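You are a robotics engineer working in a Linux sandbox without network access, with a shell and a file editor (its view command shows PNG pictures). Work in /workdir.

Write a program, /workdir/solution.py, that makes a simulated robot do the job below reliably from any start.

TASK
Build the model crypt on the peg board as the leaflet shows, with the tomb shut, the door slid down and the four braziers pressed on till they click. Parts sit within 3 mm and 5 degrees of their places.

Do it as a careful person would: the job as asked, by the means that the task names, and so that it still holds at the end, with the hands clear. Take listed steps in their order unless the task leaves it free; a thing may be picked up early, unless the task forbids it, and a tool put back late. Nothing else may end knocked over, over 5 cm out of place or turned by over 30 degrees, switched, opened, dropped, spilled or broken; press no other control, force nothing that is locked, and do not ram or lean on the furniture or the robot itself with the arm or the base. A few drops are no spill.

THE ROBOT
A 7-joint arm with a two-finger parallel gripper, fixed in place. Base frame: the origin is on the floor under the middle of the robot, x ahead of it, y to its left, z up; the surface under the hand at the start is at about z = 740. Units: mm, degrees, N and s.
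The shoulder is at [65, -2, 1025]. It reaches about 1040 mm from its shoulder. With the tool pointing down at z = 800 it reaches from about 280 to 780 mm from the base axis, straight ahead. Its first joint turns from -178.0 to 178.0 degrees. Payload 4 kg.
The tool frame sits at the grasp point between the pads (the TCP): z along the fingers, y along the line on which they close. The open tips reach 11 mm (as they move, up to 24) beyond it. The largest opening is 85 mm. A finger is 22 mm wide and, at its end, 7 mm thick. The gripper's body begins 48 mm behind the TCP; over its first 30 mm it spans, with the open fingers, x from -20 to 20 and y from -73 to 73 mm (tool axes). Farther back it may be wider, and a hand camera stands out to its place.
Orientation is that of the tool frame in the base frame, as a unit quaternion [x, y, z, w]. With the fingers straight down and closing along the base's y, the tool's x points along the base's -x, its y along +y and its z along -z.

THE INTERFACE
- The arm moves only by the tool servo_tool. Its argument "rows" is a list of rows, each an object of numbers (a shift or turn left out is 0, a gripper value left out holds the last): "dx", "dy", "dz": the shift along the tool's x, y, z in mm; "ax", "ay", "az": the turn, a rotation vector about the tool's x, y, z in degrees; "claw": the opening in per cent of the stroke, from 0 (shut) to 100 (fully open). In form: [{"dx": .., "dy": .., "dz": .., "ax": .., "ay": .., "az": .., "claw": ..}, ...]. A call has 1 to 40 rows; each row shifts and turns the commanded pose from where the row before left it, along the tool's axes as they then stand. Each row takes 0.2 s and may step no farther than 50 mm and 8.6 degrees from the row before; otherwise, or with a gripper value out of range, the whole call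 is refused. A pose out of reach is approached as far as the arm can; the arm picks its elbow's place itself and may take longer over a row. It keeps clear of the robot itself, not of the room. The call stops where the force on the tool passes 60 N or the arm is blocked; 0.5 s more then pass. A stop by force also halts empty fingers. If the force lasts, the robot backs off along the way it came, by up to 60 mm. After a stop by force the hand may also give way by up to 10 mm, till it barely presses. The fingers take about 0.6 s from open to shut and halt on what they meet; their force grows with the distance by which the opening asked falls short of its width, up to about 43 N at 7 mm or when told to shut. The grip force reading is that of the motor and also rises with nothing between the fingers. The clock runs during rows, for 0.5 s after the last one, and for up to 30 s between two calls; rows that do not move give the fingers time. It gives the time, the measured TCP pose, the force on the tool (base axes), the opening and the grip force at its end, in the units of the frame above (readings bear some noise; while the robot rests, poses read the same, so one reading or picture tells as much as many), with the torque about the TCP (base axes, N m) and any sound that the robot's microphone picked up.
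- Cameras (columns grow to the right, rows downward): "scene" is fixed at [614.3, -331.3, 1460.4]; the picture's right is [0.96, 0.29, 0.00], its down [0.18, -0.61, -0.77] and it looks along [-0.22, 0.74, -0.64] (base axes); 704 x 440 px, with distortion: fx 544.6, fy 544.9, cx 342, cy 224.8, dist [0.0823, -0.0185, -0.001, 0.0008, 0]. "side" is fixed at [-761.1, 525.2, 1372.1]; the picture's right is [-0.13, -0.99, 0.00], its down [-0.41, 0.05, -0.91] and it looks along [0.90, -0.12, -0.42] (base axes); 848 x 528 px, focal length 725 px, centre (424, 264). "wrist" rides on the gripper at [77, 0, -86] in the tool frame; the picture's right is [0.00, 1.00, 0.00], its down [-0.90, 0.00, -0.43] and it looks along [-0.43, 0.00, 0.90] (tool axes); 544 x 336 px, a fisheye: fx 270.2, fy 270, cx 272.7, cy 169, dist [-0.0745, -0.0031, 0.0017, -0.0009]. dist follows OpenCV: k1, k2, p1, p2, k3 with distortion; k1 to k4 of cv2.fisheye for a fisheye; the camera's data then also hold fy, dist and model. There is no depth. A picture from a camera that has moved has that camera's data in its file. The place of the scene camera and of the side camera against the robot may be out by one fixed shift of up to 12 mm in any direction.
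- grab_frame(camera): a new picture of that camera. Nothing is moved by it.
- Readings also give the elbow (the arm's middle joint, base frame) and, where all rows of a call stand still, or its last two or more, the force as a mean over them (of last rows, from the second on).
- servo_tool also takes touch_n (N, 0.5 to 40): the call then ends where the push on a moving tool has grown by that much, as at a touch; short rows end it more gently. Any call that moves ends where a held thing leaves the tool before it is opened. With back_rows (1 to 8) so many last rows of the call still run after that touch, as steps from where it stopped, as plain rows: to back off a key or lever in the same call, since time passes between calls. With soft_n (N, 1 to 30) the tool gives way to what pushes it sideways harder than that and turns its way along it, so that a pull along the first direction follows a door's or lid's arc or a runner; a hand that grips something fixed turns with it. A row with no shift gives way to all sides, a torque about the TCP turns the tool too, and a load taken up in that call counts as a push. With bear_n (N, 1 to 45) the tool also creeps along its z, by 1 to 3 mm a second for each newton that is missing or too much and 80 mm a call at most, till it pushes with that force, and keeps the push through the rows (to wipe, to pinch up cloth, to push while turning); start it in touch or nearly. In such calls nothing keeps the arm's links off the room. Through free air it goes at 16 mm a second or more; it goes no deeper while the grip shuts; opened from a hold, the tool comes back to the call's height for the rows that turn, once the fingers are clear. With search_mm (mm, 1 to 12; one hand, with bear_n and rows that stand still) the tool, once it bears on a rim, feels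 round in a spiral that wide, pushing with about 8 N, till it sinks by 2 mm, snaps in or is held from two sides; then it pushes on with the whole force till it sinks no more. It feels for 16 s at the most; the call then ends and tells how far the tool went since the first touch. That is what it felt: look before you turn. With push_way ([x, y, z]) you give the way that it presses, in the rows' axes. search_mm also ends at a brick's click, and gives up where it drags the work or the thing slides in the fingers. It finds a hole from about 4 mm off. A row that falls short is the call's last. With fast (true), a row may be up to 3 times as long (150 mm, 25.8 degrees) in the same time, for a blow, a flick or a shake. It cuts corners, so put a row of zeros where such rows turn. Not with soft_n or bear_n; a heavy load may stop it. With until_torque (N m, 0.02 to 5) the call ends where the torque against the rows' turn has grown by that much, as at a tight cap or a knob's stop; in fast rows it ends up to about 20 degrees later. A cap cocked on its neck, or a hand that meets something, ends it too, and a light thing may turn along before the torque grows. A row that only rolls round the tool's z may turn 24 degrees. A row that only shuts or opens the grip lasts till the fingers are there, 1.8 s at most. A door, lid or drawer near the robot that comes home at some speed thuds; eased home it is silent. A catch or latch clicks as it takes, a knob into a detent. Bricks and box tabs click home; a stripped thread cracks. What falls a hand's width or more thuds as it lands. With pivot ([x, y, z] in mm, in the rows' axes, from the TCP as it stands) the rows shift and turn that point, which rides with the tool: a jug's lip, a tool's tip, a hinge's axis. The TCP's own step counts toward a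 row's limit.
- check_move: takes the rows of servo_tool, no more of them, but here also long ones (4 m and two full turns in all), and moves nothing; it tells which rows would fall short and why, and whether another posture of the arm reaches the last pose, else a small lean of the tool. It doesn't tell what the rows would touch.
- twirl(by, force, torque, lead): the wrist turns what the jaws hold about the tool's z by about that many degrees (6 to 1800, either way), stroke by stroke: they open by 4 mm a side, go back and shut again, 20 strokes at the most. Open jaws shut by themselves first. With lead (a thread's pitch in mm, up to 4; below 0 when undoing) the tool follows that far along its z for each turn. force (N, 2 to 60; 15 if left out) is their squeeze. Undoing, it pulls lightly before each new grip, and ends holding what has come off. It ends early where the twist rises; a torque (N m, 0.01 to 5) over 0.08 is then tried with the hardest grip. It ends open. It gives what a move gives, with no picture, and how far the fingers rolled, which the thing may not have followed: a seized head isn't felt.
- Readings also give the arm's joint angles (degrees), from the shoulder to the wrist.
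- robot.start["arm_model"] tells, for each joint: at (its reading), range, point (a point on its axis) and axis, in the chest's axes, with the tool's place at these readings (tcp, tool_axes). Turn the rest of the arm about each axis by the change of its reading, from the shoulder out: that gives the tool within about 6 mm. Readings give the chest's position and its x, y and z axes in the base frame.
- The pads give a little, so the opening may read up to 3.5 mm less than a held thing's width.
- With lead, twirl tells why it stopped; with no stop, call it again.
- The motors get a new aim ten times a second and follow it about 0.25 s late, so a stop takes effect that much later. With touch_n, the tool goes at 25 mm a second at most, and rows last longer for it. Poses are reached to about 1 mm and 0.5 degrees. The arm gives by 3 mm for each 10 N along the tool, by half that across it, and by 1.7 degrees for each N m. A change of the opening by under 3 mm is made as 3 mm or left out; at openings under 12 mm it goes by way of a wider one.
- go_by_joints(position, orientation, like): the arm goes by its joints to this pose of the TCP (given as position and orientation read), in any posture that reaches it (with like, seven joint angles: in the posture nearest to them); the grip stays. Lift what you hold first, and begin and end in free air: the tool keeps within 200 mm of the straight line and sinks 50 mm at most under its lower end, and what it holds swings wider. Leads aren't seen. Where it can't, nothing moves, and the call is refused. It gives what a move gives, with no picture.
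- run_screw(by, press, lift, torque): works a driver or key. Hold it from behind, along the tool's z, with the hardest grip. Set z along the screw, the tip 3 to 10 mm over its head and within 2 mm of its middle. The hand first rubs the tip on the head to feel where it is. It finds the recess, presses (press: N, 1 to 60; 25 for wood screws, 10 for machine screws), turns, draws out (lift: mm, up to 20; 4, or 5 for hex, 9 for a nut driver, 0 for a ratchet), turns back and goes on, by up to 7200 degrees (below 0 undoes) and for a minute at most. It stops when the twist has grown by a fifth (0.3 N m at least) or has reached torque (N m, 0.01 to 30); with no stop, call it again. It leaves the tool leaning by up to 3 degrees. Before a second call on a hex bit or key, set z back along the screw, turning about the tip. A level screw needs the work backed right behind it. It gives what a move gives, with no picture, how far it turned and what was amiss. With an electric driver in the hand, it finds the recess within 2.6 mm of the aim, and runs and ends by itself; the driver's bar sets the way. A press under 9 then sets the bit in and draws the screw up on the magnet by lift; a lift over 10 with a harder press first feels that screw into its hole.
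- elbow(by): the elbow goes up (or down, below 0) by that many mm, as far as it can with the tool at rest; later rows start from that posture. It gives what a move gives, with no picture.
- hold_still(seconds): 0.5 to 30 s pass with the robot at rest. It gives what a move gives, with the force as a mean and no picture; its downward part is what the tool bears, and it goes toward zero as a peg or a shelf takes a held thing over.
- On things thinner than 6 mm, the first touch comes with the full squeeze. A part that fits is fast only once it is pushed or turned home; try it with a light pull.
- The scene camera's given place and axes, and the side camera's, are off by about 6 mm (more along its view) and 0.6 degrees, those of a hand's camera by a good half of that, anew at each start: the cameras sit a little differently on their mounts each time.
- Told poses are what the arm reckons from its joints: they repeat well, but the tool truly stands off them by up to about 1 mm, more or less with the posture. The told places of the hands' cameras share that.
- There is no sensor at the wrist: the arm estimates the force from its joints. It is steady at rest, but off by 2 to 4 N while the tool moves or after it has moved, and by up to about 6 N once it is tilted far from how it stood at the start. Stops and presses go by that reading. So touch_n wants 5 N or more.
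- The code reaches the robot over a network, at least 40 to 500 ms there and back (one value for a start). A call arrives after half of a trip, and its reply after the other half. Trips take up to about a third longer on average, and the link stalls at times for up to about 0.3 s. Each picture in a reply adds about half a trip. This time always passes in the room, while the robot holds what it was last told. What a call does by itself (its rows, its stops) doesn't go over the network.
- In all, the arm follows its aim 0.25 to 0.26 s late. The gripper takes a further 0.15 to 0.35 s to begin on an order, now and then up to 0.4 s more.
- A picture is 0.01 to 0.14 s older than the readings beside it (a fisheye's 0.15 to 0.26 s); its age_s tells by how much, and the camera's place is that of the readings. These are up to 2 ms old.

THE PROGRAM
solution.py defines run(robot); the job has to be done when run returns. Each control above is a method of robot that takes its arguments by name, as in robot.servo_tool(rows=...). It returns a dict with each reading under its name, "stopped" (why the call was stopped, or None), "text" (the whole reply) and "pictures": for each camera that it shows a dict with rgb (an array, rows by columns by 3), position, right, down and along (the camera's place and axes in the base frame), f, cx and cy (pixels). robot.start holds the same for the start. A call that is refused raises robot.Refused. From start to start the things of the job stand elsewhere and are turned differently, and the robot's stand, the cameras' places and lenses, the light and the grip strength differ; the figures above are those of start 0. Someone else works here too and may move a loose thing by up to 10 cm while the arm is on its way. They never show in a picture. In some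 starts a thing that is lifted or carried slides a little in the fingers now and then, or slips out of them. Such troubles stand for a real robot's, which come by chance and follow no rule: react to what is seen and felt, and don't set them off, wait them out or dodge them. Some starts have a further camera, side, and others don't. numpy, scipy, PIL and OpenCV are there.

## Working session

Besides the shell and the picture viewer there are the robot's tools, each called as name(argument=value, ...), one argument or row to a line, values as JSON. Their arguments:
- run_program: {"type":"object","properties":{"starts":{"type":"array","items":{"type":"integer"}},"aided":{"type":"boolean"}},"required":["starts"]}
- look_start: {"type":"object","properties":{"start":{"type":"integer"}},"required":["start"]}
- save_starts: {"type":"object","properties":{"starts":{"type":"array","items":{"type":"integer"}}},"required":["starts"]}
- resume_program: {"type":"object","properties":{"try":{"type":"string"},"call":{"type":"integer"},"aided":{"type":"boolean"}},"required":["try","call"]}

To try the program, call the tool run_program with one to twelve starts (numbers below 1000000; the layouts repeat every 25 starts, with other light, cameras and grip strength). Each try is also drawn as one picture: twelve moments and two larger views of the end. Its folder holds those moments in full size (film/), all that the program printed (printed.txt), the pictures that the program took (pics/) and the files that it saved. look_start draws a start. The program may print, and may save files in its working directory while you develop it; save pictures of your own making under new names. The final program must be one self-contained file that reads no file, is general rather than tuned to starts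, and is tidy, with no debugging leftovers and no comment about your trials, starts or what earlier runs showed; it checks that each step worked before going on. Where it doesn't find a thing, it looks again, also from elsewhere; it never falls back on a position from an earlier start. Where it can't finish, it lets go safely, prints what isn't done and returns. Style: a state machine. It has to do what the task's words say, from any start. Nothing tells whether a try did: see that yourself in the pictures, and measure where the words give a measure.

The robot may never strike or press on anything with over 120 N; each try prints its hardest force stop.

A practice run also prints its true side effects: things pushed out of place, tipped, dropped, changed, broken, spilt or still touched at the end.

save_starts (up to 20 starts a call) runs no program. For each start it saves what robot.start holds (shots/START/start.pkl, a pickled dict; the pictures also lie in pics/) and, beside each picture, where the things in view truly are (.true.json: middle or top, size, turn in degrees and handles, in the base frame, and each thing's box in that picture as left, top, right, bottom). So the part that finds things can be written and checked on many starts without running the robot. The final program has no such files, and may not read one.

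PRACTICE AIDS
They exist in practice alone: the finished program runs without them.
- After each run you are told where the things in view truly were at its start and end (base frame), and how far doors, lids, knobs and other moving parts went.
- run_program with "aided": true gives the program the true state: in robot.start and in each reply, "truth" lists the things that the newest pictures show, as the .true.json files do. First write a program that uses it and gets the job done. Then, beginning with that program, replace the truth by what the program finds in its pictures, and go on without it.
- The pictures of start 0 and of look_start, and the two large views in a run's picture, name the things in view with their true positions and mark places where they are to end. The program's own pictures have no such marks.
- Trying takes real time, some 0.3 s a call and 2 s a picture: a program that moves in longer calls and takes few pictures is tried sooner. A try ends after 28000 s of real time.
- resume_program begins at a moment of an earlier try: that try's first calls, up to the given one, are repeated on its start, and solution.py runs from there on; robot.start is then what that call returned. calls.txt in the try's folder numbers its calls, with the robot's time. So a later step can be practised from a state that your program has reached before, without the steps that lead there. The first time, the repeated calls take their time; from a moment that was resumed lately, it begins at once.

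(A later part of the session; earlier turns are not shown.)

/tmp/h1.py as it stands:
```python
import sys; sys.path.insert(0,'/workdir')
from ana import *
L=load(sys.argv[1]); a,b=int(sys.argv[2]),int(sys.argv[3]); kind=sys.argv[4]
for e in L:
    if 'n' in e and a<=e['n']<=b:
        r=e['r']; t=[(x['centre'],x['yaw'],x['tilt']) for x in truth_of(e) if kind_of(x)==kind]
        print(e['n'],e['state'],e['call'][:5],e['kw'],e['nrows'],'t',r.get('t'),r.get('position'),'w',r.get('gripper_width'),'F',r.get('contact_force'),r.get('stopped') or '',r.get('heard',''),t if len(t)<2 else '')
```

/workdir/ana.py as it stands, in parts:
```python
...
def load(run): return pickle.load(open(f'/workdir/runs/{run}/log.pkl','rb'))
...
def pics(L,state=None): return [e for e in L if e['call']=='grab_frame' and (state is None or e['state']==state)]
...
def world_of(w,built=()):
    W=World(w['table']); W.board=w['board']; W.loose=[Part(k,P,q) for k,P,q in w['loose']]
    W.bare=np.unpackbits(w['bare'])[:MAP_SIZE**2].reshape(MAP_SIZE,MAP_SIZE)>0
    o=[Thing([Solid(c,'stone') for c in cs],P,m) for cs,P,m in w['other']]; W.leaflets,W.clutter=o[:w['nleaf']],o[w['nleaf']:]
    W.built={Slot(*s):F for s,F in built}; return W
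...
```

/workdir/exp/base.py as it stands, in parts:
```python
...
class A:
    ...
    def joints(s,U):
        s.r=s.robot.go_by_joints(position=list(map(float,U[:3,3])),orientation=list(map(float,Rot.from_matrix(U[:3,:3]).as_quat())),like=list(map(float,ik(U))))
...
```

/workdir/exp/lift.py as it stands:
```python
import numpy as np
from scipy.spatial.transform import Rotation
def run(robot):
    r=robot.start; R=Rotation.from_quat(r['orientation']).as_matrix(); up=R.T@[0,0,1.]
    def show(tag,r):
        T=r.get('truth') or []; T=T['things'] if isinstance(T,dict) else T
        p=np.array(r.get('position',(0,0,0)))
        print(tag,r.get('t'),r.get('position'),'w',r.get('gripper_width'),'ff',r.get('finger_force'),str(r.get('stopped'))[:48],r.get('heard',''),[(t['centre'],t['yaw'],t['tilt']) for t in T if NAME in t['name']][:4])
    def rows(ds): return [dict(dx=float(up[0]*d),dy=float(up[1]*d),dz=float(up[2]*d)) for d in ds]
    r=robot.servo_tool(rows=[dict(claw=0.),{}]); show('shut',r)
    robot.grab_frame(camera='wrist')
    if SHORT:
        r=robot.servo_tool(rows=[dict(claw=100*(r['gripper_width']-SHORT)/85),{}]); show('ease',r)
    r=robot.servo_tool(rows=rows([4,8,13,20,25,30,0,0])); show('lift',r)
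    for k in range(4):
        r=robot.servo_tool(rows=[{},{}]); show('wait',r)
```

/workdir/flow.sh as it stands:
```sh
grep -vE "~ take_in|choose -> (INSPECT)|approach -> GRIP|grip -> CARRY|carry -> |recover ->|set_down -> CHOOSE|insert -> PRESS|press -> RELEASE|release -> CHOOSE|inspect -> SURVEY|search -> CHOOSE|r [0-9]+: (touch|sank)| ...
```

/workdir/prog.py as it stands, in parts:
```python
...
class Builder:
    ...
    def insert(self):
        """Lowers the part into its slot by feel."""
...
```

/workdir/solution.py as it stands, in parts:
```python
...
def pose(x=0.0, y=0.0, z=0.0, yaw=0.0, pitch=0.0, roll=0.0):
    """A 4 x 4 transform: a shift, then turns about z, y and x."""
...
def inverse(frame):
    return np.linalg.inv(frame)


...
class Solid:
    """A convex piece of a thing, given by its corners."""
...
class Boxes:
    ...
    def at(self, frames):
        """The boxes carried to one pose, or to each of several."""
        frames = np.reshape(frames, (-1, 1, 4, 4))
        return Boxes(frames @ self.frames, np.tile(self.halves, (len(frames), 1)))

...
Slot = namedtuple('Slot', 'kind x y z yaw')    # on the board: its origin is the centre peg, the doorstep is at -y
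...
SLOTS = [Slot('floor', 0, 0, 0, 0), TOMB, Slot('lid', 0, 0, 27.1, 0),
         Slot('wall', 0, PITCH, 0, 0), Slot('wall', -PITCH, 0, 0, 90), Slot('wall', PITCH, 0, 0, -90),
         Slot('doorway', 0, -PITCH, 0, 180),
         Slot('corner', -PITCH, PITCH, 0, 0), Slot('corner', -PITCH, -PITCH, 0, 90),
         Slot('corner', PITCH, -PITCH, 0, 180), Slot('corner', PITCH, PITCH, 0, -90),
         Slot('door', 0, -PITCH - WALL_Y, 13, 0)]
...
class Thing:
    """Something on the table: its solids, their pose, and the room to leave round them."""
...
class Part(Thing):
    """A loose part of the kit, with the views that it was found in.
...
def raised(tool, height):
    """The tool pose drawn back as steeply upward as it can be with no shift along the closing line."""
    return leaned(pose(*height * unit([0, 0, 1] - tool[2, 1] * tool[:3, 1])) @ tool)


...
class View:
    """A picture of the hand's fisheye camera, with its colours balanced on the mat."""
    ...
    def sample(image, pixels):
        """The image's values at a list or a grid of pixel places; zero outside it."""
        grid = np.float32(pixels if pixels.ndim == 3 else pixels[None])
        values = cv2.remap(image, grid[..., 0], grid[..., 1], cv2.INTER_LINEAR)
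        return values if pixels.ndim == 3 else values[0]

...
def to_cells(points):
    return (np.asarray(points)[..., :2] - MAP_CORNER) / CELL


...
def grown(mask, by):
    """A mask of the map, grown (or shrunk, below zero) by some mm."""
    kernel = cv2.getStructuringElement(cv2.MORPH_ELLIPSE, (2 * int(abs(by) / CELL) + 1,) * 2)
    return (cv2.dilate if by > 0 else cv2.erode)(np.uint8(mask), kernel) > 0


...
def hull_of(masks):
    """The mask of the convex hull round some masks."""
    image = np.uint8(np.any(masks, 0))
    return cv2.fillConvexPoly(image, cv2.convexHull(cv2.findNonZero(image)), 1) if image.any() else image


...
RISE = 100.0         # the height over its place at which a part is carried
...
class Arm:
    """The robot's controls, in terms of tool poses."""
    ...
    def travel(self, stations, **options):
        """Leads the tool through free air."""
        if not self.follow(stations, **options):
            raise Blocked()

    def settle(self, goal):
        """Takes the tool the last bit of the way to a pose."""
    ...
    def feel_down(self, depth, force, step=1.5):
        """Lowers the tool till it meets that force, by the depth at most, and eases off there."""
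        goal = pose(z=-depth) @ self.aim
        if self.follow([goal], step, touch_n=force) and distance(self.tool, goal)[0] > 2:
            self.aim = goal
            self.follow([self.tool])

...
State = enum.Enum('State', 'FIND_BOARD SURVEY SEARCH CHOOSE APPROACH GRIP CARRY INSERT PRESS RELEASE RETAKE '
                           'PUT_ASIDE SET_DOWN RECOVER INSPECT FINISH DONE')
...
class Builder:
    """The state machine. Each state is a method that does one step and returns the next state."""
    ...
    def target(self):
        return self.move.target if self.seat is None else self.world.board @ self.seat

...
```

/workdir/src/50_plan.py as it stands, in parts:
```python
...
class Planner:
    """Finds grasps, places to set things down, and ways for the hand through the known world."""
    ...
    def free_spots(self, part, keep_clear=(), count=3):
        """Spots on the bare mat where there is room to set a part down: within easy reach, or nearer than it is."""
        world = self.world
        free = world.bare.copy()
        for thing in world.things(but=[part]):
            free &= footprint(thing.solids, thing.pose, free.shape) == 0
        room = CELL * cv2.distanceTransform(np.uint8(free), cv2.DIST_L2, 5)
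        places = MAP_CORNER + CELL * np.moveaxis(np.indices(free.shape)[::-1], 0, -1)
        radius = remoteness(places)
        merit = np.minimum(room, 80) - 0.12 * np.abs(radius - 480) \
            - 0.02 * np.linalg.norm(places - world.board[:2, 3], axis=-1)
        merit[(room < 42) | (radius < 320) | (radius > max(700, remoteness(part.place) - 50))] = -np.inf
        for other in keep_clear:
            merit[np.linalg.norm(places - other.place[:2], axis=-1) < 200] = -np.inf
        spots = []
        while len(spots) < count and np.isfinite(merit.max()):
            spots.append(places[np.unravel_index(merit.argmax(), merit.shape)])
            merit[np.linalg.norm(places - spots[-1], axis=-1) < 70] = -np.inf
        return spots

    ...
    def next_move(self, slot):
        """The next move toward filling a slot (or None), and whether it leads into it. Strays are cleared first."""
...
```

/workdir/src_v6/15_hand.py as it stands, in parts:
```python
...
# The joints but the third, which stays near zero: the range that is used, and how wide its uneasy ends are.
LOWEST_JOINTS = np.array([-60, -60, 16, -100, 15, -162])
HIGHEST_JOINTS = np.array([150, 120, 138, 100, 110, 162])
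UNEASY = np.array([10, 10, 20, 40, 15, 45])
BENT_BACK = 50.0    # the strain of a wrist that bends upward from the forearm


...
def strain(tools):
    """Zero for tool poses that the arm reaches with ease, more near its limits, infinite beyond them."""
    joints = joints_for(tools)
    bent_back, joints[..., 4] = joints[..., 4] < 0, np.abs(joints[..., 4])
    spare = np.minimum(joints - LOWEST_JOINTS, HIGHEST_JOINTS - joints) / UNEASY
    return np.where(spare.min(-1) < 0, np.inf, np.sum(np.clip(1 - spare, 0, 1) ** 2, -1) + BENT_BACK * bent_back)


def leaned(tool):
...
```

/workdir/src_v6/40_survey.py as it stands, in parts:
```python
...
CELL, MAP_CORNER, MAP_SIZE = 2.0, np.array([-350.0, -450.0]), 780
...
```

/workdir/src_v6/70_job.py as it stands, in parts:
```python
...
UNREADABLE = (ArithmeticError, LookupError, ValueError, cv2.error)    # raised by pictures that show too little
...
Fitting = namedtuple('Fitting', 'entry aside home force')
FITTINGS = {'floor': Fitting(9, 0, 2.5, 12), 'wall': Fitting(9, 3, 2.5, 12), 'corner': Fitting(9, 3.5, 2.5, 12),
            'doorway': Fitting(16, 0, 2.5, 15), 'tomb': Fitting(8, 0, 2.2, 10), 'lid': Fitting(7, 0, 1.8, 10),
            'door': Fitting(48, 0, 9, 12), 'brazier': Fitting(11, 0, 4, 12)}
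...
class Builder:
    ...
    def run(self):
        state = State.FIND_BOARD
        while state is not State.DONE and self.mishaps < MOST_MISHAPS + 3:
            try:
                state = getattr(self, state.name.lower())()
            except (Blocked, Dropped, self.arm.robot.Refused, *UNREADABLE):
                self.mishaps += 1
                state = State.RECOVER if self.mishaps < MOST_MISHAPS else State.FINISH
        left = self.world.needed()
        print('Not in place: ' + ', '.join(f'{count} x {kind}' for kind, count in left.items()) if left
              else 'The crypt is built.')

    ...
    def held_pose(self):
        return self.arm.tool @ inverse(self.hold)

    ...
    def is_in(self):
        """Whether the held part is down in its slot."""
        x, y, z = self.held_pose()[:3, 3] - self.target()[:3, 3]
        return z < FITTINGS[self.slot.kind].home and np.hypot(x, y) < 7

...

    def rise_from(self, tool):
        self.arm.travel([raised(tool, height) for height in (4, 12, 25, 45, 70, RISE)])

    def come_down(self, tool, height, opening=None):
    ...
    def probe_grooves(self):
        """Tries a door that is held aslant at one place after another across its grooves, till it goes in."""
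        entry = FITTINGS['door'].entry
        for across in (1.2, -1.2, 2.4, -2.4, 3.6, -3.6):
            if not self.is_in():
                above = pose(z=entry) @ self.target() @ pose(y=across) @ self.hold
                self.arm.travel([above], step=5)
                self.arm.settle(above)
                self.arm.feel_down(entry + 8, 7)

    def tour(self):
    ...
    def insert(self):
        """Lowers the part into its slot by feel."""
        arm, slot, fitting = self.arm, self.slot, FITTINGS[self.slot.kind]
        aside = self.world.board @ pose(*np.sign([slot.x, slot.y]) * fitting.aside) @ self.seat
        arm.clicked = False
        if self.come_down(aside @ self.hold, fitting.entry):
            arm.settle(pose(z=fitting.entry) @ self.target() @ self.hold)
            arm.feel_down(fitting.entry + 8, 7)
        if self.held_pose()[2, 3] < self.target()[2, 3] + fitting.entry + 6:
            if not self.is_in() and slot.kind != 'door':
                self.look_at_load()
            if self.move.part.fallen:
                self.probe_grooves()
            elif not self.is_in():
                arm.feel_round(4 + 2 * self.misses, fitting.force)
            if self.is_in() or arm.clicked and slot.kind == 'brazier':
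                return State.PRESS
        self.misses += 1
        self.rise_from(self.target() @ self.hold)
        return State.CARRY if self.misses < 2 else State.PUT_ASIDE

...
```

```bash
cd /workdir; cat > /tmp/ed.py <<'E'
def sub(path,a,b,n=1):
    path='/workdir/src/'+path; s=open(path).read(); assert s.count(a)==n,(path,a,s.count(a)); open(path,'w').write(s.replace(a,b))
E
python - <<'E'
import sys; sys.path.insert(0,'/tmp')
from ed import sub
sub('15_hand.py',"""LOWEST_JOINTS = np.array([-60, -60, 16, -100, 15, -162])
HIGHEST_JOINTS = np.array([150, 120, 138, 100, 110, 162])
UNEASY = np.array([10, 10, 20, 40, 15, 45])
BENT_BACK = 50.0    # the strain of a wrist that bends upward from the forearm
""","""LOWEST_JOINTS = np.array([-60, -60, 16, -100, -113, -162])
HIGHEST_JOINTS = np.array([150, 120, 141, 100, 113, 162])
UNEASY = np.array([10, 10, 20, 40, 15, 45])
BENT_BACK = 50.0    # the strain of a wrist that is nearly straight or bends upward from the forearm
""")
sub('15_hand.py',"""    bent_back, joints[..., 4] = joints[..., 4] < 0, np.abs(joints[..., 4])
    spare = np.minimum(joints - LOWEST_JOINTS, HIGHEST_JOINTS - joints) / UNEASY
    return np.where(spare.min(-1) < 0, np.inf, np.sum(np.clip(1 - spare, 0, 1) ** 2, -1) + BENT_BACK * bent_back)
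""","""    spare = np.minimum(joints - LOWEST_JOINTS, HIGHEST_JOINTS - joints) / UNEASY
    wrist = np.where(joints[..., 4] < 15, BENT_BACK, np.clip(2 - joints[..., 4] / 15, 0, 1) ** 2)
    return np.where(spare.min(-1) < 0, np.inf, np.sum(np.clip(1 - spare, 0, 1) ** 2, -1) + wrist)
""")
E
python /tmp/m2.py 0 door > /tmp/o0 & python /tmp/m2.py 1 door > /tmp/o1; wait; cat /tmp/o0 /tmp/o1
```

```text
0 r479 rel yaw -1 1s door:2 c27 j[73. -0. 87.]
2 r631 rel yaw -8 0s door:1 c83 j[132. -19. -38.]
4 r468 rel yaw -81 0s door:1 c27 j[ 93. -40.  66.]
6 r588 rel yaw 0 0s door:2 c86 j[140.   0. -45.]
9 r609 rel yaw -2 0s door:2 c78 j[130.  -7. -24.]
11 r693 rel yaw 106 0s door:1 c27 j[49. 43. 69.]
13 r543 rel yaw -77 0s door:2 c27 j[ 73. -36.  76.]
15 r508 rel yaw -0 0s door:2 c27 j[64. -0. 92.]
18 r546 rel yaw 10 0s door:1 c78 j[140.  25. -32.]
20 r637 rel yaw 21 0s door:1 c84 j[124.  54. -36.]
22 r601 rel yaw 12 0s door:1 c78 j[135.  28. -42.]
24 r507 rel yaw -0 1s door:2 c27 j[65. -0. 92.]
1 r624 rel yaw 29 1s door:2 c30 j[111. -70.  25.]
3 r692 rel yaw 14 0s door:1 c80 j[113.  56. -18.]
5 r611 rel yaw 197 0s door:2 c28 j[ 93. -43.  16.]
8 r487 rel yaw -89 0s door:1 c28 j[ 91. -48.  68.]
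10 r515 rel yaw -4 0s door:2 c27 j[63. -2. 93.]
12 r561 rel yaw 12 0s door:2 c80 j[131.  48. -16.]
14 r550 rel yaw 10 0s door:2 c79 j[139.  25. -32.]
16 r625 rel yaw 14 0s door:1 c78 j[130.  33. -38.]
19 r601 rel yaw 7 0s door:2 c79 j[131.  22. -25.]
21 r672 rel yaw 88 0s door:2 c27 j[38. 39. 85.]
23 r570 rel yaw -90 0s door:2 c27 j[ 75. -36.  65.]
```

```bash
cd /workdir; (echo "NAME='corner'; SHORT=2.2"; cat exp/lift.py; cat <<'E'
    for k in range(2):
        w=r['gripper_width']
        r=robot.servo_tool(rows=[dict(claw=0.),{}]); show('squeeze',r)
        if r['gripper_width']<3: break
        r=robot.servo_tool(rows=[dict(claw=100*(r['gripper_width']-SHORT)/85),{}]); show('ease',r)
E
) | sed "s/if NAME in t\['name'\]\]\[:4\]/if NAME in t['name'] and t['centre'][0]<400][:4]/; s/range(4)/range(1)/" > solution.py
```

```text
(no output)
```

resume_program(
  try="026_start121",
  call=351,
  aided=true,
)

```text
start 121: the program ran to its end; ended at 885 s after 6 calls; force stops 0; side effects: crypt corner on the floor; picture: runs/029_start121/film.png
truly, at the start (base frame, mm): peg board middle [555.0, 454.0, 752.0], turned 41.0 degrees; pegged floor tile middle [719.0, 306.0, 749.0], turned 48.0 degrees; crypt wall tile middle [298.0, 563.0, 771.0], turned 136.0 degrees; crypt wall tile middle [290.0, 418.0, 771.0], turned -71.0 degrees; crypt wall tile middle [711.0, 166.0, 771.0], turned 149.0 degrees; grooved doorway tile middle [501.0, 282.0, 766.0], turned -46.0 degrees; crypt corner tile middle [473.0, 678.0, 777.0], turned 161.0 degrees; crypt corner tile middle [787.0, 393.0, 777.0], turned -33.0 degrees; crypt corner tile middle [592.0, 164.0, 777.0], turned -166.0 degrees; crypt corner tile middle [425.0, 598.0, 777.0], turned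 -3.0 degrees; model tomb middle [349.0, 670.0, 749.0], turned 131.0 degrees; tomb lid middle [380.0, 369.0, 746.0], turned -128.0 degrees; model plank door middle [352.0, 488.0, 769.0], turned -12.0 degrees; model brazier middle [343.0, 321.0, 749.0], turned 10.0 degrees; model brazier middle [626.0, 264.0, 749.0], turned -68.0 degrees; model brazier middle [518.0, 198.0, 749.0], turned -87.0 degrees
truly, at the end (base frame, mm): peg board middle [555.0, 454.0, 752.0], turned 41.0 degrees; pegged floor tile middle [552.0, 458.0, 763.0], turned 41.0 degrees; crypt wall tile middle [518.0, 497.0, 785.0], turned 40.0 degrees; crypt wall tile middle [513.0, 424.0, 785.0], turned 131.0 degrees; crypt wall tile middle [591.0, 492.0, 785.0], turned -49.0 degrees; grooved doorway tile middle [586.0, 419.0, 780.0], turned -139.0 degrees; crypt corner tile middle [473.0, 678.0, 777.0], turned 161.0 degrees; crypt corner tile middle [433.0, 169.0, 20.0], turned -13.0 degrees; crypt corner tile middle [547.0, 385.0, 791.0], turned 131.0 degrees; crypt corner tile middle [479.0, 463.0, 791.0], turned 41.0 degrees; model tomb middle [552.0, 458.0, 776.0], turned 40.0 degrees; tomb lid middle [553.0, 458.0, 788.0], turned -140.0 degrees; model plank door middle [352.0, 488.0, 769.0], turned -12.0 degrees; model brazier middle [343.0, 321.0, 749.0], turned 10.0 degrees; model brazier middle [626.0, 264.0, 749.0], turned -68.0 degrees; model brazier middle [518.0, 198.0, 749.0], turned -87.0 degrees
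shut 877.8 [305.3, 404.3, 785.2] w 10.9 ff 44.6 None  [([332.0, 412.0, 766.0], 60.0, 90)]
ease 879.4 [305.3, 404.3, 785.2] w 10.9 ff 22.8 None  [([332.0, 412.0, 765.0], 60.0, 90)]
lift 881.9 [305.7, 404.1, 885.0] w 8.2 ff 0.0 stopped in row 8: the held thing left the tool;   [([169.0, 303.0, 482.0], 6.0, 31)]
wait 883.0 [305.5, 404.1, 884.9] w 8.2 ff 0.0 None thud []
squeeze 884.6 [305.5, 404.1, 885.0] w 0.0 ff 35.1 None  []
```

```bash
cd /workdir; python - <<'E'
import sys; sys.path.insert(0,'/tmp')
from ed import sub
sub('70_job.py',"'doorway': Fitting(16, 0, 2.5, 15)","'doorway': Fitting(11.4, 2.5, 1.5, 15)")
sub('50_plan.py','''        """Spots on the bare mat where there is room to set a part down: within easy reach, or nearer than it is."""''',
'''        """Roomy spots on the bare mat, well in from the table's edge, and in easy reach or nearer than the part."""''')
sub('50_plan.py',"""        room = CELL * cv2.distanceTransform(np.uint8(free), cv2.DIST_L2, 5)
""","""        room, inland = (CELL * cv2.distanceTransform(np.uint8(area), cv2.DIST_L2, 5) for area in (free, world.top))
""")
sub('50_plan.py',"""        merit = np.minimum(room, 80) - 0.12 * np.abs(radius - 480) \\
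""","""        merit = np.minimum(room, 70) + 0.3 * np.minimum(inland, 200) - 0.12 * np.abs(radius - 480) \\
""")
E
grep -n "self.top\b\|\.top " src/*.py; sed -n '/^class Survey/,/def board/p' src/40_survey.py; cat exp_cap.py; cat build.py; cat spies.py | head -30
```

```text
src/40_survey.py:175:        self.top = hull_of(blobs(self.mat, 50000)[:1] or [self.mat])
src/40_survey.py:176:        self.taken = grown(self.top, -6) & ~self.mat
src/40_survey.py:219:        return [Boxes(frame @ pose((self.points[self.top > 0] @ frame[:3, 0]).max() + 130), (100, 2000, 2000))
src/45_world.py:9:        self.top = self.bare = np.zeros((MAP_SIZE, MAP_SIZE), bool)
src/45_world.py:96:        self.top = grown(survey.top, -6)
src/45_world.py:97:        self.bare = survey.mat & self.top
class Survey:
    """What a set of views shows of the table: the bare mat, and what stands on it."""

    def __init__(self, views, table):
        self.views, self.table = views, table
        x, y = np.meshgrid(*(start + CELL * np.arange(MAP_SIZE) for start in MAP_CORNER))
        self.points = np.stack([x, y, np.full_like(x, table + 5)], -1, dtype=np.float32)
        self.mat, steepest, self.colour = np.zeros(x.shape, bool), np.zeros(x.shape), np.zeros_like(self.points)
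        for view in views:
            pixels = view.project_grid(self.points)
            steep = unit(np.float32(view.origin) - self.points)[..., 2] * (view.sample(view.open, pixels) > 0.99)
            self.mat |= (steep > 0.6) & (view.sample(view.into_mat, pixels) > 0.9)
            better = steep > steepest
            self.colour[better], steepest[better] = view.sample(view.colour, pixels)[better], steep[better]
        self.top = hull_of(blobs(self.mat, 50000)[:1] or [self.mat])
        self.taken = grown(self.top, -6) & ~self.mat

    def cover(self, thing, margin=6):
        return grown(footprint(thing.solids, thing.pose, self.mat.shape), margin)

    def board(self):

_tour = Builder.tour
def _capped(self):
    if self.surveys > 11: raise KeyboardInterrupt('cap')
    return _tour(self)
Builder.tour = _capped
import glob, sys
src=''.join(open(f).read() for f in sorted(glob.glob('/workdir/src/*.py'))).rstrip()+'\n'
if 'final' not in sys.argv:
    src+=open('/workdir/tail.py').read().replace("exec(SPIES) if 'SPIES' in globals() else None",open('/workdir/spies.py').read())
open('/workdir/solution.py','w').write(src)
_spy(None, 'seen_closely', lambda o, v, p, k: 'none' if not o else (lambda d: (o.kind != p.kind or d[0] > 3 or d[1] > 6) and f'{p.kind} -> {o.kind} moved {np.round(d, 1)}')(distance(p.pose, o.pose)))
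_spy(World, 'disturbed', lambda o, *a: o and 'True')
_spy(World, 'follow_board', lambda o, *a: not o and 'False!')
_spy(World, 'presence', lambda o, *a: ' '.join(f"{s.kind[:2]}{p:.2f}{'!' * int(p < (0.5 if s.kind in TILES else 0.15))}" for s, p in o.items()))
_spy(Appearance, 'follow', lambda o, s, v, g, w, z: (lambda m: o[1] - m > 0.2 and f'{m:.2f} -> {o[1]:.2f} {to_vector(inverse(o[0]) @ g).round(1)}')(s.match(v, v.tool @ inverse(g))))
_spy(Relief, 'find', lambda o, s, k, r: f"{k} q {o.quality:.2f} at {o.place.round()} board {apply(inverse(_B[0].world.board), o.place).round()} up {o.pose[2, :3]}")
_spy(World, 'take_in', lambda o, w, s: ' '.join(f"{p.kind}:{p.quality:.2f}:{p.pose[2, 2]:.2f}" for p in w.loose if p.quality < 0.6 or p.pose[2, 2] < 0.99 and p.kind != 'brazier'))
_spy(Relief, 'confirms', lambda o, s, k, f, r: f'{k} {o}')
```

```bash
cd /workdir; python - <<'E'
import sys; sys.path.insert(0,'/tmp')
from ed import sub
sub('50_plan.py',"np.minimum(room, 70) + 0.3","np.minimum(room, 80) + 0.3")
E
cat > /tmp/m3.py <<'E'
import sys; sys.path.insert(0,'/workdir')
from ana import *
D=pickle.load(open('/workdir/worlds25.pkl','rb')); half=int(sys.argv[1]); allin=[]; first=[]
for k in sorted(D)[half::2]:
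    W=world_of(D[k]); W.top=grown(hull_of([W.bare]),0) if False else hull_of([W.bare]); P=Planner(W); out=[]; t=time.time()
    inl=CELL*cv2.distanceTransform(np.uint8(W.top),cv2.DIST_L2,5); at=lambda p: float(View.sample(inl,to_cells(p[None]))[0])
    first+=[at(p.place) for p in W.loose]
    if len(sys.argv)>2: W.top=np.ones_like(W.top)
    for slot in SLOTS:
        for n in range(6):
            m,direct=P.next_move(slot)
            if m is None: out.append('NONE'); break
            W.loose.remove(m.part)
            if direct: W.built[slot]=inverse(W.board)@m.target; break
            W.loose.append(Part(m.part.kind,m.target)); out.append(f'{m.part.kind}{at(m.target[:3,3]):.0f}'); allin.append(at(m.target[:3,3]))
        else: out.append('LOOP')
    if len(sys.argv)<3: print(k,'%.0fs'%(time.time()-t),*out,flush=True)
print('staged',len(allin),np.percentile(allin,[0,10,50,90]).round(),'initial',np.percentile(first,[0,10,50,90]).round())
E
(python /tmp/m3.py 0; python /tmp/m3.py 0 old) > /tmp/o0 & (python /tmp/m3.py 1; python /tmp/m3.py 1 old) > /tmp/o1; wait; cat /tmp/o0 /tmp/o1
cat > mkresume.py <<'E'
"""python mkresume.py RUN CALL STATE: solution.py that goes on from that call of an earlier run"""
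import sys,base64,os; from ana import *
L=load(sys.argv[1]); n=int(sys.argv[2]); e=[e for e in pics(L) if e['n']<=n][-1]; k=[i for i,x in enumerate(L) if x is e][0]
w=[x for x in L[:k+3] if x['call']=='world'][-1]['world']
S=dict(mount=e['mount'],corr=e['corr'],board=e['board'],table=e['table'],built=e['built'],w=w)
os.system('python build.py')
open('solution.py','a').write(f'''
import base64
_S=pickle.loads(base64.b64decode({base64.b64encode(pickle.dumps(S))!r}))
def _arm(self, robot):
    self.robot, self.reading = robot, robot.start
    self.aim, self.mount, self.correction, self.load, self.shut, self.clicked = self.tool, _S['mount'], _S['corr'], None, False, False
Arm.__init__ = _arm
def _first(self):
    W=self.world; W.board,W.table=_S['board'],_S['table']; W.built={{Slot(*s):F for s,F in _S['built']}}; W.placed=dict(W.built); self.surveys=1
    w=_S['w']; o=[Thing([Solid(c,'stone') for c in cs],P,m) for cs,P,m in w['other']]; W.leaflets=o[:w['nleaf']]
    return State.{sys.argv[3]}
Builder.find_board=_first
''')
E
python mkresume.py 026_start131 359 SURVEY; sed -n 358,361p runs/026_start131/calls.txt
```

```text
0 6s brazier214 brazier204
2 6s wall154
4 7s brazier278 brazier271 brazier219
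6 7s lid279 wall282 brazier235 brazier200 brazier214
9 6s corner269 brazier197
11 6s wall145 floor165 brazier264 brazier271
13 6s brazier271 brazier210 brazier197 brazier264
15 5s brazier214 brazier181
18 4s brazier187 brazier214
20 6s doorway177 brazier197 brazier197
22 4s tomb165 lid98 brazier267
24 5s brazier214 brazier185
staged 33 [ 98. 165. 214. 271.] initial [ 16.  44. 128. 294.]
staged 33 [ 62.  80. 117. 205.] initial [ 16.  44. 128. 294.]
1 10s corner286 floor189 corner295 brazier204 brazier257
3 6s floor109 wall274 corner272 brazier204 brazier197
5 4s brazier186
8 9s corner266 brazier190 brazier190 brazier170
10 5s brazier190
12 6s brazier187 brazier204 brazier204
14 4s brazier267 brazier204
16 4s corner265 brazier204
19 4s brazier274 brazier280
21 6s corner205 corner205 brazier210 brazier190
23 7s corner280 brazier214 brazier204 brazier210 brazier190
staged 34 [109. 187. 204. 278.] initial [ 20.  48. 126. 295.]
staged 34 [ 60.  70.  96. 179.] initial [ 20.  48. 126. 295.]
358 797.8 s servo_tool
359 800.0 s servo_tool
360 805.2 s servo_tool
361 806.5 s go_by_joints/workdir/prog.py:1417: RuntimeWarning: overflow encountered in multiply
  room, inland = (CELL * cv2.distanceTransform(np.uint8(area), cv2.DIST_L2, 5) for area in (free, world.top))
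/workdir/prog.py:1417: RuntimeWarning: overflow encountered in multiply
  room, inland = (CELL * cv2.distanceTransform(np.uint8(area), cv2.DIST_L2, 5) for area in (free, world.top))
```

resume_program(
  try="026_start131",
  call=359,
  aided=true,
)

```text
start 131: the program ran to its end; ended at 1702 s after 402 calls; force stops 0; side effects: none; picture: runs/030_start131/film.png
truly, at the start (base frame, mm): peg board middle [488.0, 394.0, 752.0], turned -47.0 degrees; pegged floor tile middle [527.0, 88.0, 749.0], turned 139.0 degrees; crypt wall tile middle [388.0, 698.0, 771.0], turned 66.0 degrees; crypt wall tile middle [407.0, 526.0, 771.0], turned -140.0 degrees; crypt wall tile middle [746.0, 211.0, 771.0], turned 17.0 degrees; grooved doorway tile middle [676.0, 150.0, 766.0], turned 121.0 degrees; crypt corner tile middle [456.0, 593.0, 777.0], turned -78.0 degrees; crypt corner tile middle [702.0, 316.0, 777.0], turned 117.0 degrees; crypt corner tile middle [609.0, 223.0, 777.0], turned 92.0 degrees; crypt corner tile middle [454.0, 171.0, 777.0], turned 19.0 degrees; model tomb middle [258.0, 544.0, 749.0], turned -134.0 degrees; tomb lid middle [831.0, 252.0, 746.0], turned -39.0 degrees; model plank door middle [298.0, 465.0, 769.0], turned -41.0 degrees; model brazier middle [364.0, 270.0, 749.0], turned -122.0 degrees; model brazier middle [225.0, 449.0, 749.0], turned 89.0 degrees; model brazier middle [271.0, 398.0, 749.0], turned -58.0 degrees
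truly, at the end (base frame, mm): peg board middle [488.0, 393.0, 752.0], turned -47.0 degrees; pegged floor tile middle [492.0, 397.0, 763.0], turned -47.0 degrees; crypt wall tile middle [528.0, 359.0, 785.0], turned -137.0 degrees; crypt wall tile middle [530.0, 433.0, 785.0], turned -47.0 degrees; crypt wall tile middle [457.0, 435.0, 785.0], turned 44.0 degrees; grooved doorway tile middle [454.0, 362.0, 780.0], turned 133.0 degrees; crypt corner tile middle [565.0, 394.0, 791.0], turned -137.0 degrees; crypt corner tile middle [490.0, 324.0, 791.0], turned 132.0 degrees; crypt corner tile middle [419.0, 400.0, 791.0], turned 43.0 degrees; crypt corner tile middle [495.0, 471.0, 791.0], turned -47.0 degrees; model tomb middle [493.0, 397.0, 776.0], turned 133.0 degrees; tomb lid middle [493.0, 398.0, 788.0], turned 132.0 degrees; model plank door middle [453.0, 376.0, 785.0], turned -36.0 degrees; model brazier middle [364.0, 270.0, 749.0], turned -122.0 degrees; model brazier middle [225.0, 449.0, 749.0], turned 89.0 degrees; model brazier middle [271.0, 398.0, 749.0], turned -58.0 degrees
Not in place: 1 x door, 4 x brazier
t 1701.8 surveys 8 tries 28 mishaps 2
```

```bash
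cd /workdir; bash flow.sh 030_start131 | head -50; python /tmp/h1.py 030_start131 38 75 door | cut -c1-40,50-400 | sed -E 's/stopped in row ([0-9]+): the force[^[]*/touch \1 /' | cut -c1-200
```

```text
27 survey -> CHOOSE loose 5 
27 11 door STAGE cost 3.0 w 49 tilt 0 at [515 165 744]
63 insert -> CARRY 
 ~ follow 0.07 -> 0.49 [0.4 0.2 2.5 0 3 0 ]
73 release -> RETAKE 
77 retake RAISED Dropped ['retake:2033', 'take_hold_again:1771'] 
106 survey -> CHOOSE loose 5 
118 inspect -> CHOOSE 
118 11 door STAGE cost 3.0 w 49 tilt 0 at [396 296 744]
148 release -> RETAKE 
152 retake RAISED Dropped ['retake:2033', 'take_hold_again:1771'] 
181 survey -> SEARCH loose 4 missing {'door': 1}
 f door q 2.21 B [-13 -37 35] up [ 0.28 -0.84 0.46]
 ~ presence fl0.62 to0.60 li0.58 wa0.75 wa0.77 wa0.70 do0.35! co0.75 co0.62 co0.65 co0.68
238 survey -> SEARCH loose 4 missing {'doorway': 1, 'door': 1}
 ~ confirms doorway True
 f door q 2.19 B [-13 -37 35] up [ 0.31 -0.84 0.45]
260 choose -> SURVEY 
287 survey -> SEARCH loose 4 missing {'door': 1}
 f door q 2.08 B [-13 -37 35] up [-0.29 0.85 0.44]
311 choose -> SURVEY 
338 survey -> SEARCH loose 4 missing {'door': 1}
 f door q 2.15 B [-13 -37 34] up [-0.31 0.84 0.45]
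356 choose -> SURVEY 
383 survey -> SEARCH loose 4 missing {'door': 1}
 f door q 2.15 B [-13 -37 34] up [ 0.31 -0.83 0.46]
401 choose -> FINISH 
402 finish -> DONE 
38 set_down servo {} 2 t 877.2 [612.9, 2.3] w 62.0 F [1.2, -0.2, -1.5]   [([604.0, 275.0, 744.0], 30.0, 84)]
39 set_down servo {} 8 t 879.5 [612.6, 2.5] w 62.0 F [2.2, -1.0, 0.1]   [([604.0, 275.0, 744.0], 30.0, 84)]
40 approach servo {} 31 t 886.6 [617.7, 3.9] w 84.8 F [2.0, 0.0, -1.3]   [([604.0, 275.0, 744.0], 30.0, 84)]
41 approach grab_ {'camera': 'wrist'} 0 ne w None F None   [([604.0, 275.0, 744.0], 30.0, 84)]
42 grip servo {'touch_n': 10.0} 25 t 892, 250.4, 764.8] w 60.8 F [2.3, 0.6, -1.1]   [([604.0, 275.0, 744.0], 30.0, 84)]
43 grip servo {} 2 t 894.6 [616.5, 250.2w 50.0 F [1.6, 0.6, -0.7]   [([603.0, 275.0, 744.0], 30.0, 85)]
44 grip grab_ {'camera': 'wrist'} 0 t No None F None   [([603.0, 275.0, 744.0], 30.0, 85)]
45 grip servo {} 8 t 897.2 [617.4, 250.7w 50.0 F [2.3, 0.0, -1.8]   [([604.0, 275.0, 843.0], 30.0, 84)]
46 carry servo {} 26 t 903.1 [425.4, 334] w 50.0 F [0.2, 1.3, 0.1]   [([440.0, 348.0, 907.0], 133.0, 1)]
47 carry grab_ {'camera': 'wrist'} 0 t Nw None F None   [([440.0, 348.0, 907.0], 133.0, 1)]
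48 insert servo {'touch_n': 10.0} 13 t 9.4, 334.8, 884.6] w 50.0 F [1.4, 1.9, 0.1]   [([440.0, 348.0, 855.0], 133.0, 1)]
49 insert servo {'touch_n': 7} 40 t 912. 335.0, 860.5] w 50.0 F [1.0, 1.5, 0.1] touch 21 [([441.0, 349.0, 831.0], 133.0, 1)]
50 insert servo {} 7 t 914.5 [427.1, 335] w 50.0 F [0.8, 1.1, -0.9]   [([442.0, 349.0, 856.0], 133.0, 1)]
51 insert servo {'touch_n': 7} 40 t 919. 335.3, 861.0] w 50.0 F [0.6, 0.3, 0.5] touch 21 [([442.0, 349.0, 832.0], 133.0, 1)]
52 insert servo {} 7 t 921.5 [424.7, 333] w 50.0 F [0.4, 0.7, -0.2]   [([439.0, 347.0, 855.0], 133.0, 1)]
53 insert servo {'touch_n': 7} 40 t 926. 333.4, 860.9] w 50.0 F [1.3, 0.7, 1.6] touch 22 [([440.0, 347.0, 832.0], 133.0, 1)]
54 insert servo {} 7 t 928.6 [427.6, 335] w 50.0 F [0.0, 1.8, 0.6]   [([442.0, 349.0, 856.0], 133.0, 1)]
55 insert servo {'touch_n': 7} 40 t 933. 336.4, 860.3] w 50.0 F [1.8, 2.0, -0.5] touch 22 [([442.0, 349.0, 832.0], 133.0, 2)]
56 insert servo {} 8 t 935.9 [423.9, 332] w 50.0 F [1.0, 0.6, -1.4]   [([438.0, 345.0, 857.0], 133.0, 2)]
57 insert servo {'touch_n': 10.0} 3 t 939, 332.2, 885.6] w 50.0 F [0.9, 0.7, -1.3]   [([438.0, 345.0, 857.0], 133.0, 2)]
58 insert servo {'touch_n': 7} 40 t 942. 332.6, 860.8] w 50.0 F [0.8, 0.9, 1.8] touch 21 [([438.0, 345.0, 832.0], 133.0, 3)]
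59 insert servo {} 7 t 944.2 [427.9, 336] w 50.0 F [1.3, 0.6, -0.7]   [([442.0, 350.0, 856.0], 133.0, 2)]
60 insert servo {'touch_n': 7} 40 t 949. 337.3, 860.9] w 50.0 F [0.5, 1.2, 0.2] touch 21 [([443.0, 350.0, 832.0], 133.0, 2)]
61 insert servo {} 8 t 951.3 [423.1, 331] w 50.0 F [0.3, 1.9, 0.0]   [([437.0, 344.0, 856.0], 133.0, 3)]
62 insert servo {'touch_n': 7} 40 t 956. 332.2, 860.8] w 50.0 F [-0.4, 1.0, -0.5] touch 21 [([437.0, 345.0, 832.0], 133.0, 3)]
63 insert servo {} 8 t 958.4 [425.6, 333] w 50.0 F [0.9, 1.1, 0.3]   [([433.0, 341.0, 912.0], 133.0, 29)]
64 carry servo {} 3 t 959.8 [425.5, 333. w 50.0 F [1.0, 1.1, 0.2]   [([433.0, 341.0, 911.0], 133.0, 29)]
65 carry grab_ {'camera': 'wrist'} 0 t Nw None F None   [([433.0, 341.0, 911.0], 133.0, 29)]
66 insert servo {'touch_n': 10.0} 13 t 9.0, 335.1, 884.8] w 50.0 F [-0.1, 1.9, -0.2]   [([434.0, 342.0, 859.0], 133.0, 28)]
67 insert servo {'touch_n': 10.0} 3 t 960, 335.1, 884.8] w 50.0 F [0.8, 0.7, -0.5]   [([434.0, 342.0, 859.0], 133.0, 28)]
68 insert servo {'touch_n': 10.0} 3 t 961, 335.1, 884.9] w 50.0 F [0.8, 0.7, -0.5]   [([434.0, 342.0, 859.0], 133.0, 28)]
69 insert servo {'touch_n': 10.0} 3 t 969, 333.7, 885.0] w 50.0 F [0.3, 0.5, -0.3]   [([433.0, 341.0, 859.0], 133.0, 28)]
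70 insert servo {'touch_n': 7} 40 t 976. 333.6, 834.8] w 50.0 F [0.1, 0.1, 0.2] touch 38 [([432.0, 340.0, 810.0], 133.0, 32)]
71 press servo {'touch_n': 12} 19 t 978. 333.8, 832.6] w 50.0 F [0.7, -0.2, -0.5] touch 7 [([432.0, 339.0, 808.0], 133.0, 36)]
72 release servo {} 2 t 980.2 [425.9, 336] w 62.0 F [1.2, 0.2, -1.1]   [([401.0, 301.0, 744.0], 130.0, 84)]
73 release servo {} 8 t 982.5 [426.0, 336] w 62.0 F [1.2, 1.1, -0.5]   [([401.0, 301.0, 744.0], 130.0, 84)]
74 retake servo {} 17 t 987.3 [440.3, 345] w 84.8 F [1.8, 0.5, -2.3]   [([401.0, 301.0, 744.0], 130.0, 84)]
75 retake servo {'touch_n': 10.0} 25 t 9.1, 346.8, 831.7] w 22.8 F [3.8, -0.1, -0.6]   [([401.0, 301.0, 744.0], 130.0, 84)]
```

```bash
cd /workdir; python - <<'E'
import sys,re; sys.path.insert(0,'/tmp')
from ed import sub
sub('70_job.py','''    def rise_from(self, tool):
        self.arm.travel([raised(tool, height) for height in (4, 12, 25, 45, 70, RISE)])
''','''    def rise(self):
        self.arm.travel([raised(self.arm.aim, height) for height in (4, 12, 25, 45, 70, RISE)])
''')
p='/workdir/src/70_job.py'; s=open(p).read()
s,n=re.subn(r'self\.rise_from\((tool|arm\.aim|self\.arm\.aim|self\.target\(\) @ self\.hold)\)','self.rise()',s); print(n,'rise_from' in s); open(p,'w').write(s)
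sub('70_job.py','''        """Tries a door that is held aslant at one place after another across its grooves, till it goes in."""
        entry = FITTINGS['door'].entry
        for across in (1.2, -1.2, 2.4, -2.4, 3.6, -3.6):
            if not self.is_in():
                above = pose(z=entry) @ self.target() @ pose(y=across) @ self.hold
                self.arm.travel([above], step=5)
                self.arm.settle(above)
                self.arm.feel_down(entry + 8, 7)
''','''        """Tries a door that is held aslant at one place after another round its grooves, till it goes in."""
        places = sorted(itertools.product((0, 1.5, -1.5), (0, 1.4, -1.4, 2.8, -2.8)), key=np.linalg.norm)
        height = self.held_pose()[2, 3] - self.target()[2, 3] + 7
        for along, across in places[1:]:
            if not self.is_in():
                above = pose(z=height) @ self.target() @ pose(along, across) @ self.hold
                self.arm.travel([pose(z=4) @ self.arm.aim, above], step=5)
                self.arm.settle(above)
                self.arm.feel_down(height + 8, 7)
''')
sub('70_job.py',"return State.CARRY if self.misses < 2 else State.PUT_ASIDE","return State.CARRY if self.misses < 2 and not self.move.part.fallen else State.PUT_ASIDE")
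E
grep -n "rise_from" exp_*.py tail.py spies.py; python mkresume.py 026_start131 359 SURVEY; cat >> solution.py <<'E'
_ch=Builder.choose
def _cap(self):
    if len(self.world.built)>11 or self.arm.robot.n>110: raise KeyboardInterrupt('cap')
    return _ch(self)
Builder.choose=_cap
E
```

```text
9 False
```

resume_program(
  try="026_start131",
  call=359,
  aided=true,
)

```text
start 131: the program ran to its end; ended at 955 s after 69 calls; force stops 0; side effects: none; picture: runs/031_start131/film.png
truly, at the start (base frame, mm): peg board middle [488.0, 394.0, 752.0], turned -47.0 degrees; pegged floor tile middle [527.0, 88.0, 749.0], turned 139.0 degrees; crypt wall tile middle [388.0, 698.0, 771.0], turned 66.0 degrees; crypt wall tile middle [407.0, 526.0, 771.0], turned -140.0 degrees; crypt wall tile middle [746.0, 211.0, 771.0], turned 17.0 degrees; grooved doorway tile middle [676.0, 150.0, 766.0], turned 121.0 degrees; crypt corner tile middle [456.0, 593.0, 777.0], turned -78.0 degrees; crypt corner tile middle [702.0, 316.0, 777.0], turned 117.0 degrees; crypt corner tile middle [609.0, 223.0, 777.0], turned 92.0 degrees; crypt corner tile middle [454.0, 171.0, 777.0], turned 19.0 degrees; model tomb middle [258.0, 544.0, 749.0], turned -134.0 degrees; tomb lid middle [831.0, 252.0, 746.0], turned -39.0 degrees; model plank door middle [298.0, 465.0, 769.0], turned -41.0 degrees; model brazier middle [364.0, 270.0, 749.0], turned -122.0 degrees; model brazier middle [225.0, 449.0, 749.0], turned 89.0 degrees; model brazier middle [271.0, 398.0, 749.0], turned -58.0 degrees
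truly, at the end (base frame, mm): peg board middle [488.0, 393.0, 752.0], turned -47.0 degrees; pegged floor tile middle [492.0, 397.0, 763.0], turned -47.0 degrees; crypt wall tile middle [528.0, 359.0, 785.0], turned -137.0 degrees; crypt wall tile middle [530.0, 433.0, 785.0], turned -47.0 degrees; crypt wall tile middle [457.0, 435.0, 785.0], turned 44.0 degrees; grooved doorway tile middle [454.0, 362.0, 780.0], turned 133.0 degrees; crypt corner tile middle [565.0, 394.0, 791.0], turned -137.0 degrees; crypt corner tile middle [490.0, 324.0, 791.0], turned 132.0 degrees; crypt corner tile middle [419.0, 400.0, 791.0], turned 43.0 degrees; crypt corner tile middle [495.0, 471.0, 791.0], turned -47.0 degrees; model tomb middle [493.0, 397.0, 776.0], turned 133.0 degrees; tomb lid middle [493.0, 398.0, 788.0], turned 133.0 degrees; model plank door middle [439.0, 348.0, 792.0], turned 132.0 degrees; model brazier middle [364.0, 270.0, 749.0], turned -122.0 degrees; model brazier middle [225.0, 449.0, 749.0], turned 89.0 degrees; model brazier middle [271.0, 398.0, 749.0], turned -58.0 degrees
Traceback (most recent call last):
  File "solution.py", line 2159, in run
    b.run()
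    ~~~~~^^
  File "solution.py", line 1708, in run
    state = getattr(self, state.name.lower())()
  File "solution.py", line 2179, in _cap
    if len(self.world.built)>11 or self.arm.robot.n>110: raise KeyboardInterrupt('cap')
                                                         ^^^^^^^^^^^^^^^^^^^^^^^^^^^^^^
KeyboardInterrupt: cap

t 954.9 surveys 2 tries 2 mishaps 0
```

```bash
cd /workdir; R=$(ls runs | tail -1); bash flow.sh $R | head -30; python /tmp/h1.py $R 46 110 door | grep -v "survey\|inspect" | sed -E "s/stopped in row ([0-9]+): the force[^[]*/touch \1 /; s/\{[^}]*\}//; s/F \[[^]]*\]//; s/\.0//g" | cut -c1-130 | head -50
```

```text
27 survey -> CHOOSE loose 5 
27 11 door STAGE cost 3.0 w 49 tilt 0 at [515 165 744]
61 release -> RETAKE 
64 retake -> PRESS 
46 grip grab_  0 t None None w None F None   [([555, 226, 744], 0, 84)]
47 grip servo  8 t 898.1 [553.9, 198.3, 865.3] w 50    [([555, 226, 844], 0, 84)]
48 carry servo  27 t 904.3 [425.8, 334.7, 936.5] w 50    [([441, 349, 908], 133, 1)]
49 carry grab_  0 t None None w None F None   [([441, 348, 908], 133, 1)]
50 insert servo  14 t 909 [425.8, 334.2, 884.3] w 50    [([441, 348, 856], 133, 1)]
51 insert servo  40 t 913.9 [426.5, 334.8, 860.6] w 50  touch 21 [([441, 349, 832], 133, 0)]
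52 insert servo  4 t 915.4 [424.5, 332.8, 867] w 50    [([439, 346, 838], 133, 0)]
53 insert servo  29 t 917.8 [424.6, 332.9, 860.3] w 50  touch 9 [([440, 346, 832], 133, 1)]
54 insert servo  4 t 919.3 [426.3, 335.5, 867.3] w 50    [([441, 349, 839], 133, 0)]
55 insert servo  29 t 921.7 [426.7, 336, 860.4] w 50  touch 9 [([441, 350, 832], 133, 0)]
56 insert servo  4 t 923.2 [424.7, 335, 867.4] w 50    [([439, 348, 839], 133, 1)]
57 insert servo  29 t 929.6 [424.5, 334.8, 832] w 50    [([439, 348, 803], 133, 0)]
58 insert servo  3 t 930.9 [424.1, 334.7, 832.8] w 50    [([439, 348, 804], 133, 1)]
59 press servo  19 t 932.9 [423.7, 334.8, 831.7] w 50  touch 7 [([439, 348, 803], 133, 0)]
60 release servo  2 t 934.3 [424.8, 334.9, 831.5] w 62    [([439, 348, 792], 133, 0)]
61 release servo  8 t 936.6 [425.3, 334.6, 931.7] w 62    [([439, 348, 792], 133, 0)]
62 retake servo  17 t 941.3 [439.9, 346.8, 932.2] w 84.8    [([439, 348, 792], 133, 0)]
63 retake servo  26 t 947.2 [439.7, 346.9, 831.3] w 22.8    [([439, 348, 792], 133, 0)]
64 retake servo  2 t 948.7 [439.7, 346.9, 831.5] w 11.2    [([439, 348, 792], 132, 0)]
65 press servo  19 t 950.6 [439.9, 346.9, 831.5] w 11.2  touch 6 [([439, 348, 792], 132, 0)]
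66 release grab_  0 t None None w None F None   [([439, 348, 792], 132, 0)]
67 release servo  2 t 952.4 [439.8, 346.9, 831.5] w 22.8    [([439, 348, 792], 132, 0)]
68 release grab_  0 t None None w None F None   [([439, 348, 792], 132, 0)]
69 release servo  8 t 954.9 [439.8, 346.9, 931.3] w 22.8    [([439, 348, 792], 132, 0)]
```

```bash
cd /workdir; python - <<'E'
import sys,re; sys.path.insert(0,'/tmp')
from ed import sub
sub('70_job.py','''            except (Blocked, Dropped, self.arm.robot.Refused, *UNREADABLE):
                self.mishaps += 1
''','''            except (Blocked, Dropped, self.arm.robot.Refused, *UNREADABLE) as mishap:
                print(f'Recovering from a mishap: {type(mishap).__name__} in {state.name}.')
                self.mishaps += 1
''')
E
cp -r src src_v7; python build.py; cat exp_cap.py >> solution.py; sed -i 's/self.surveys > 11/self.surveys > 9/' solution.py
```

```text
(no output)
```

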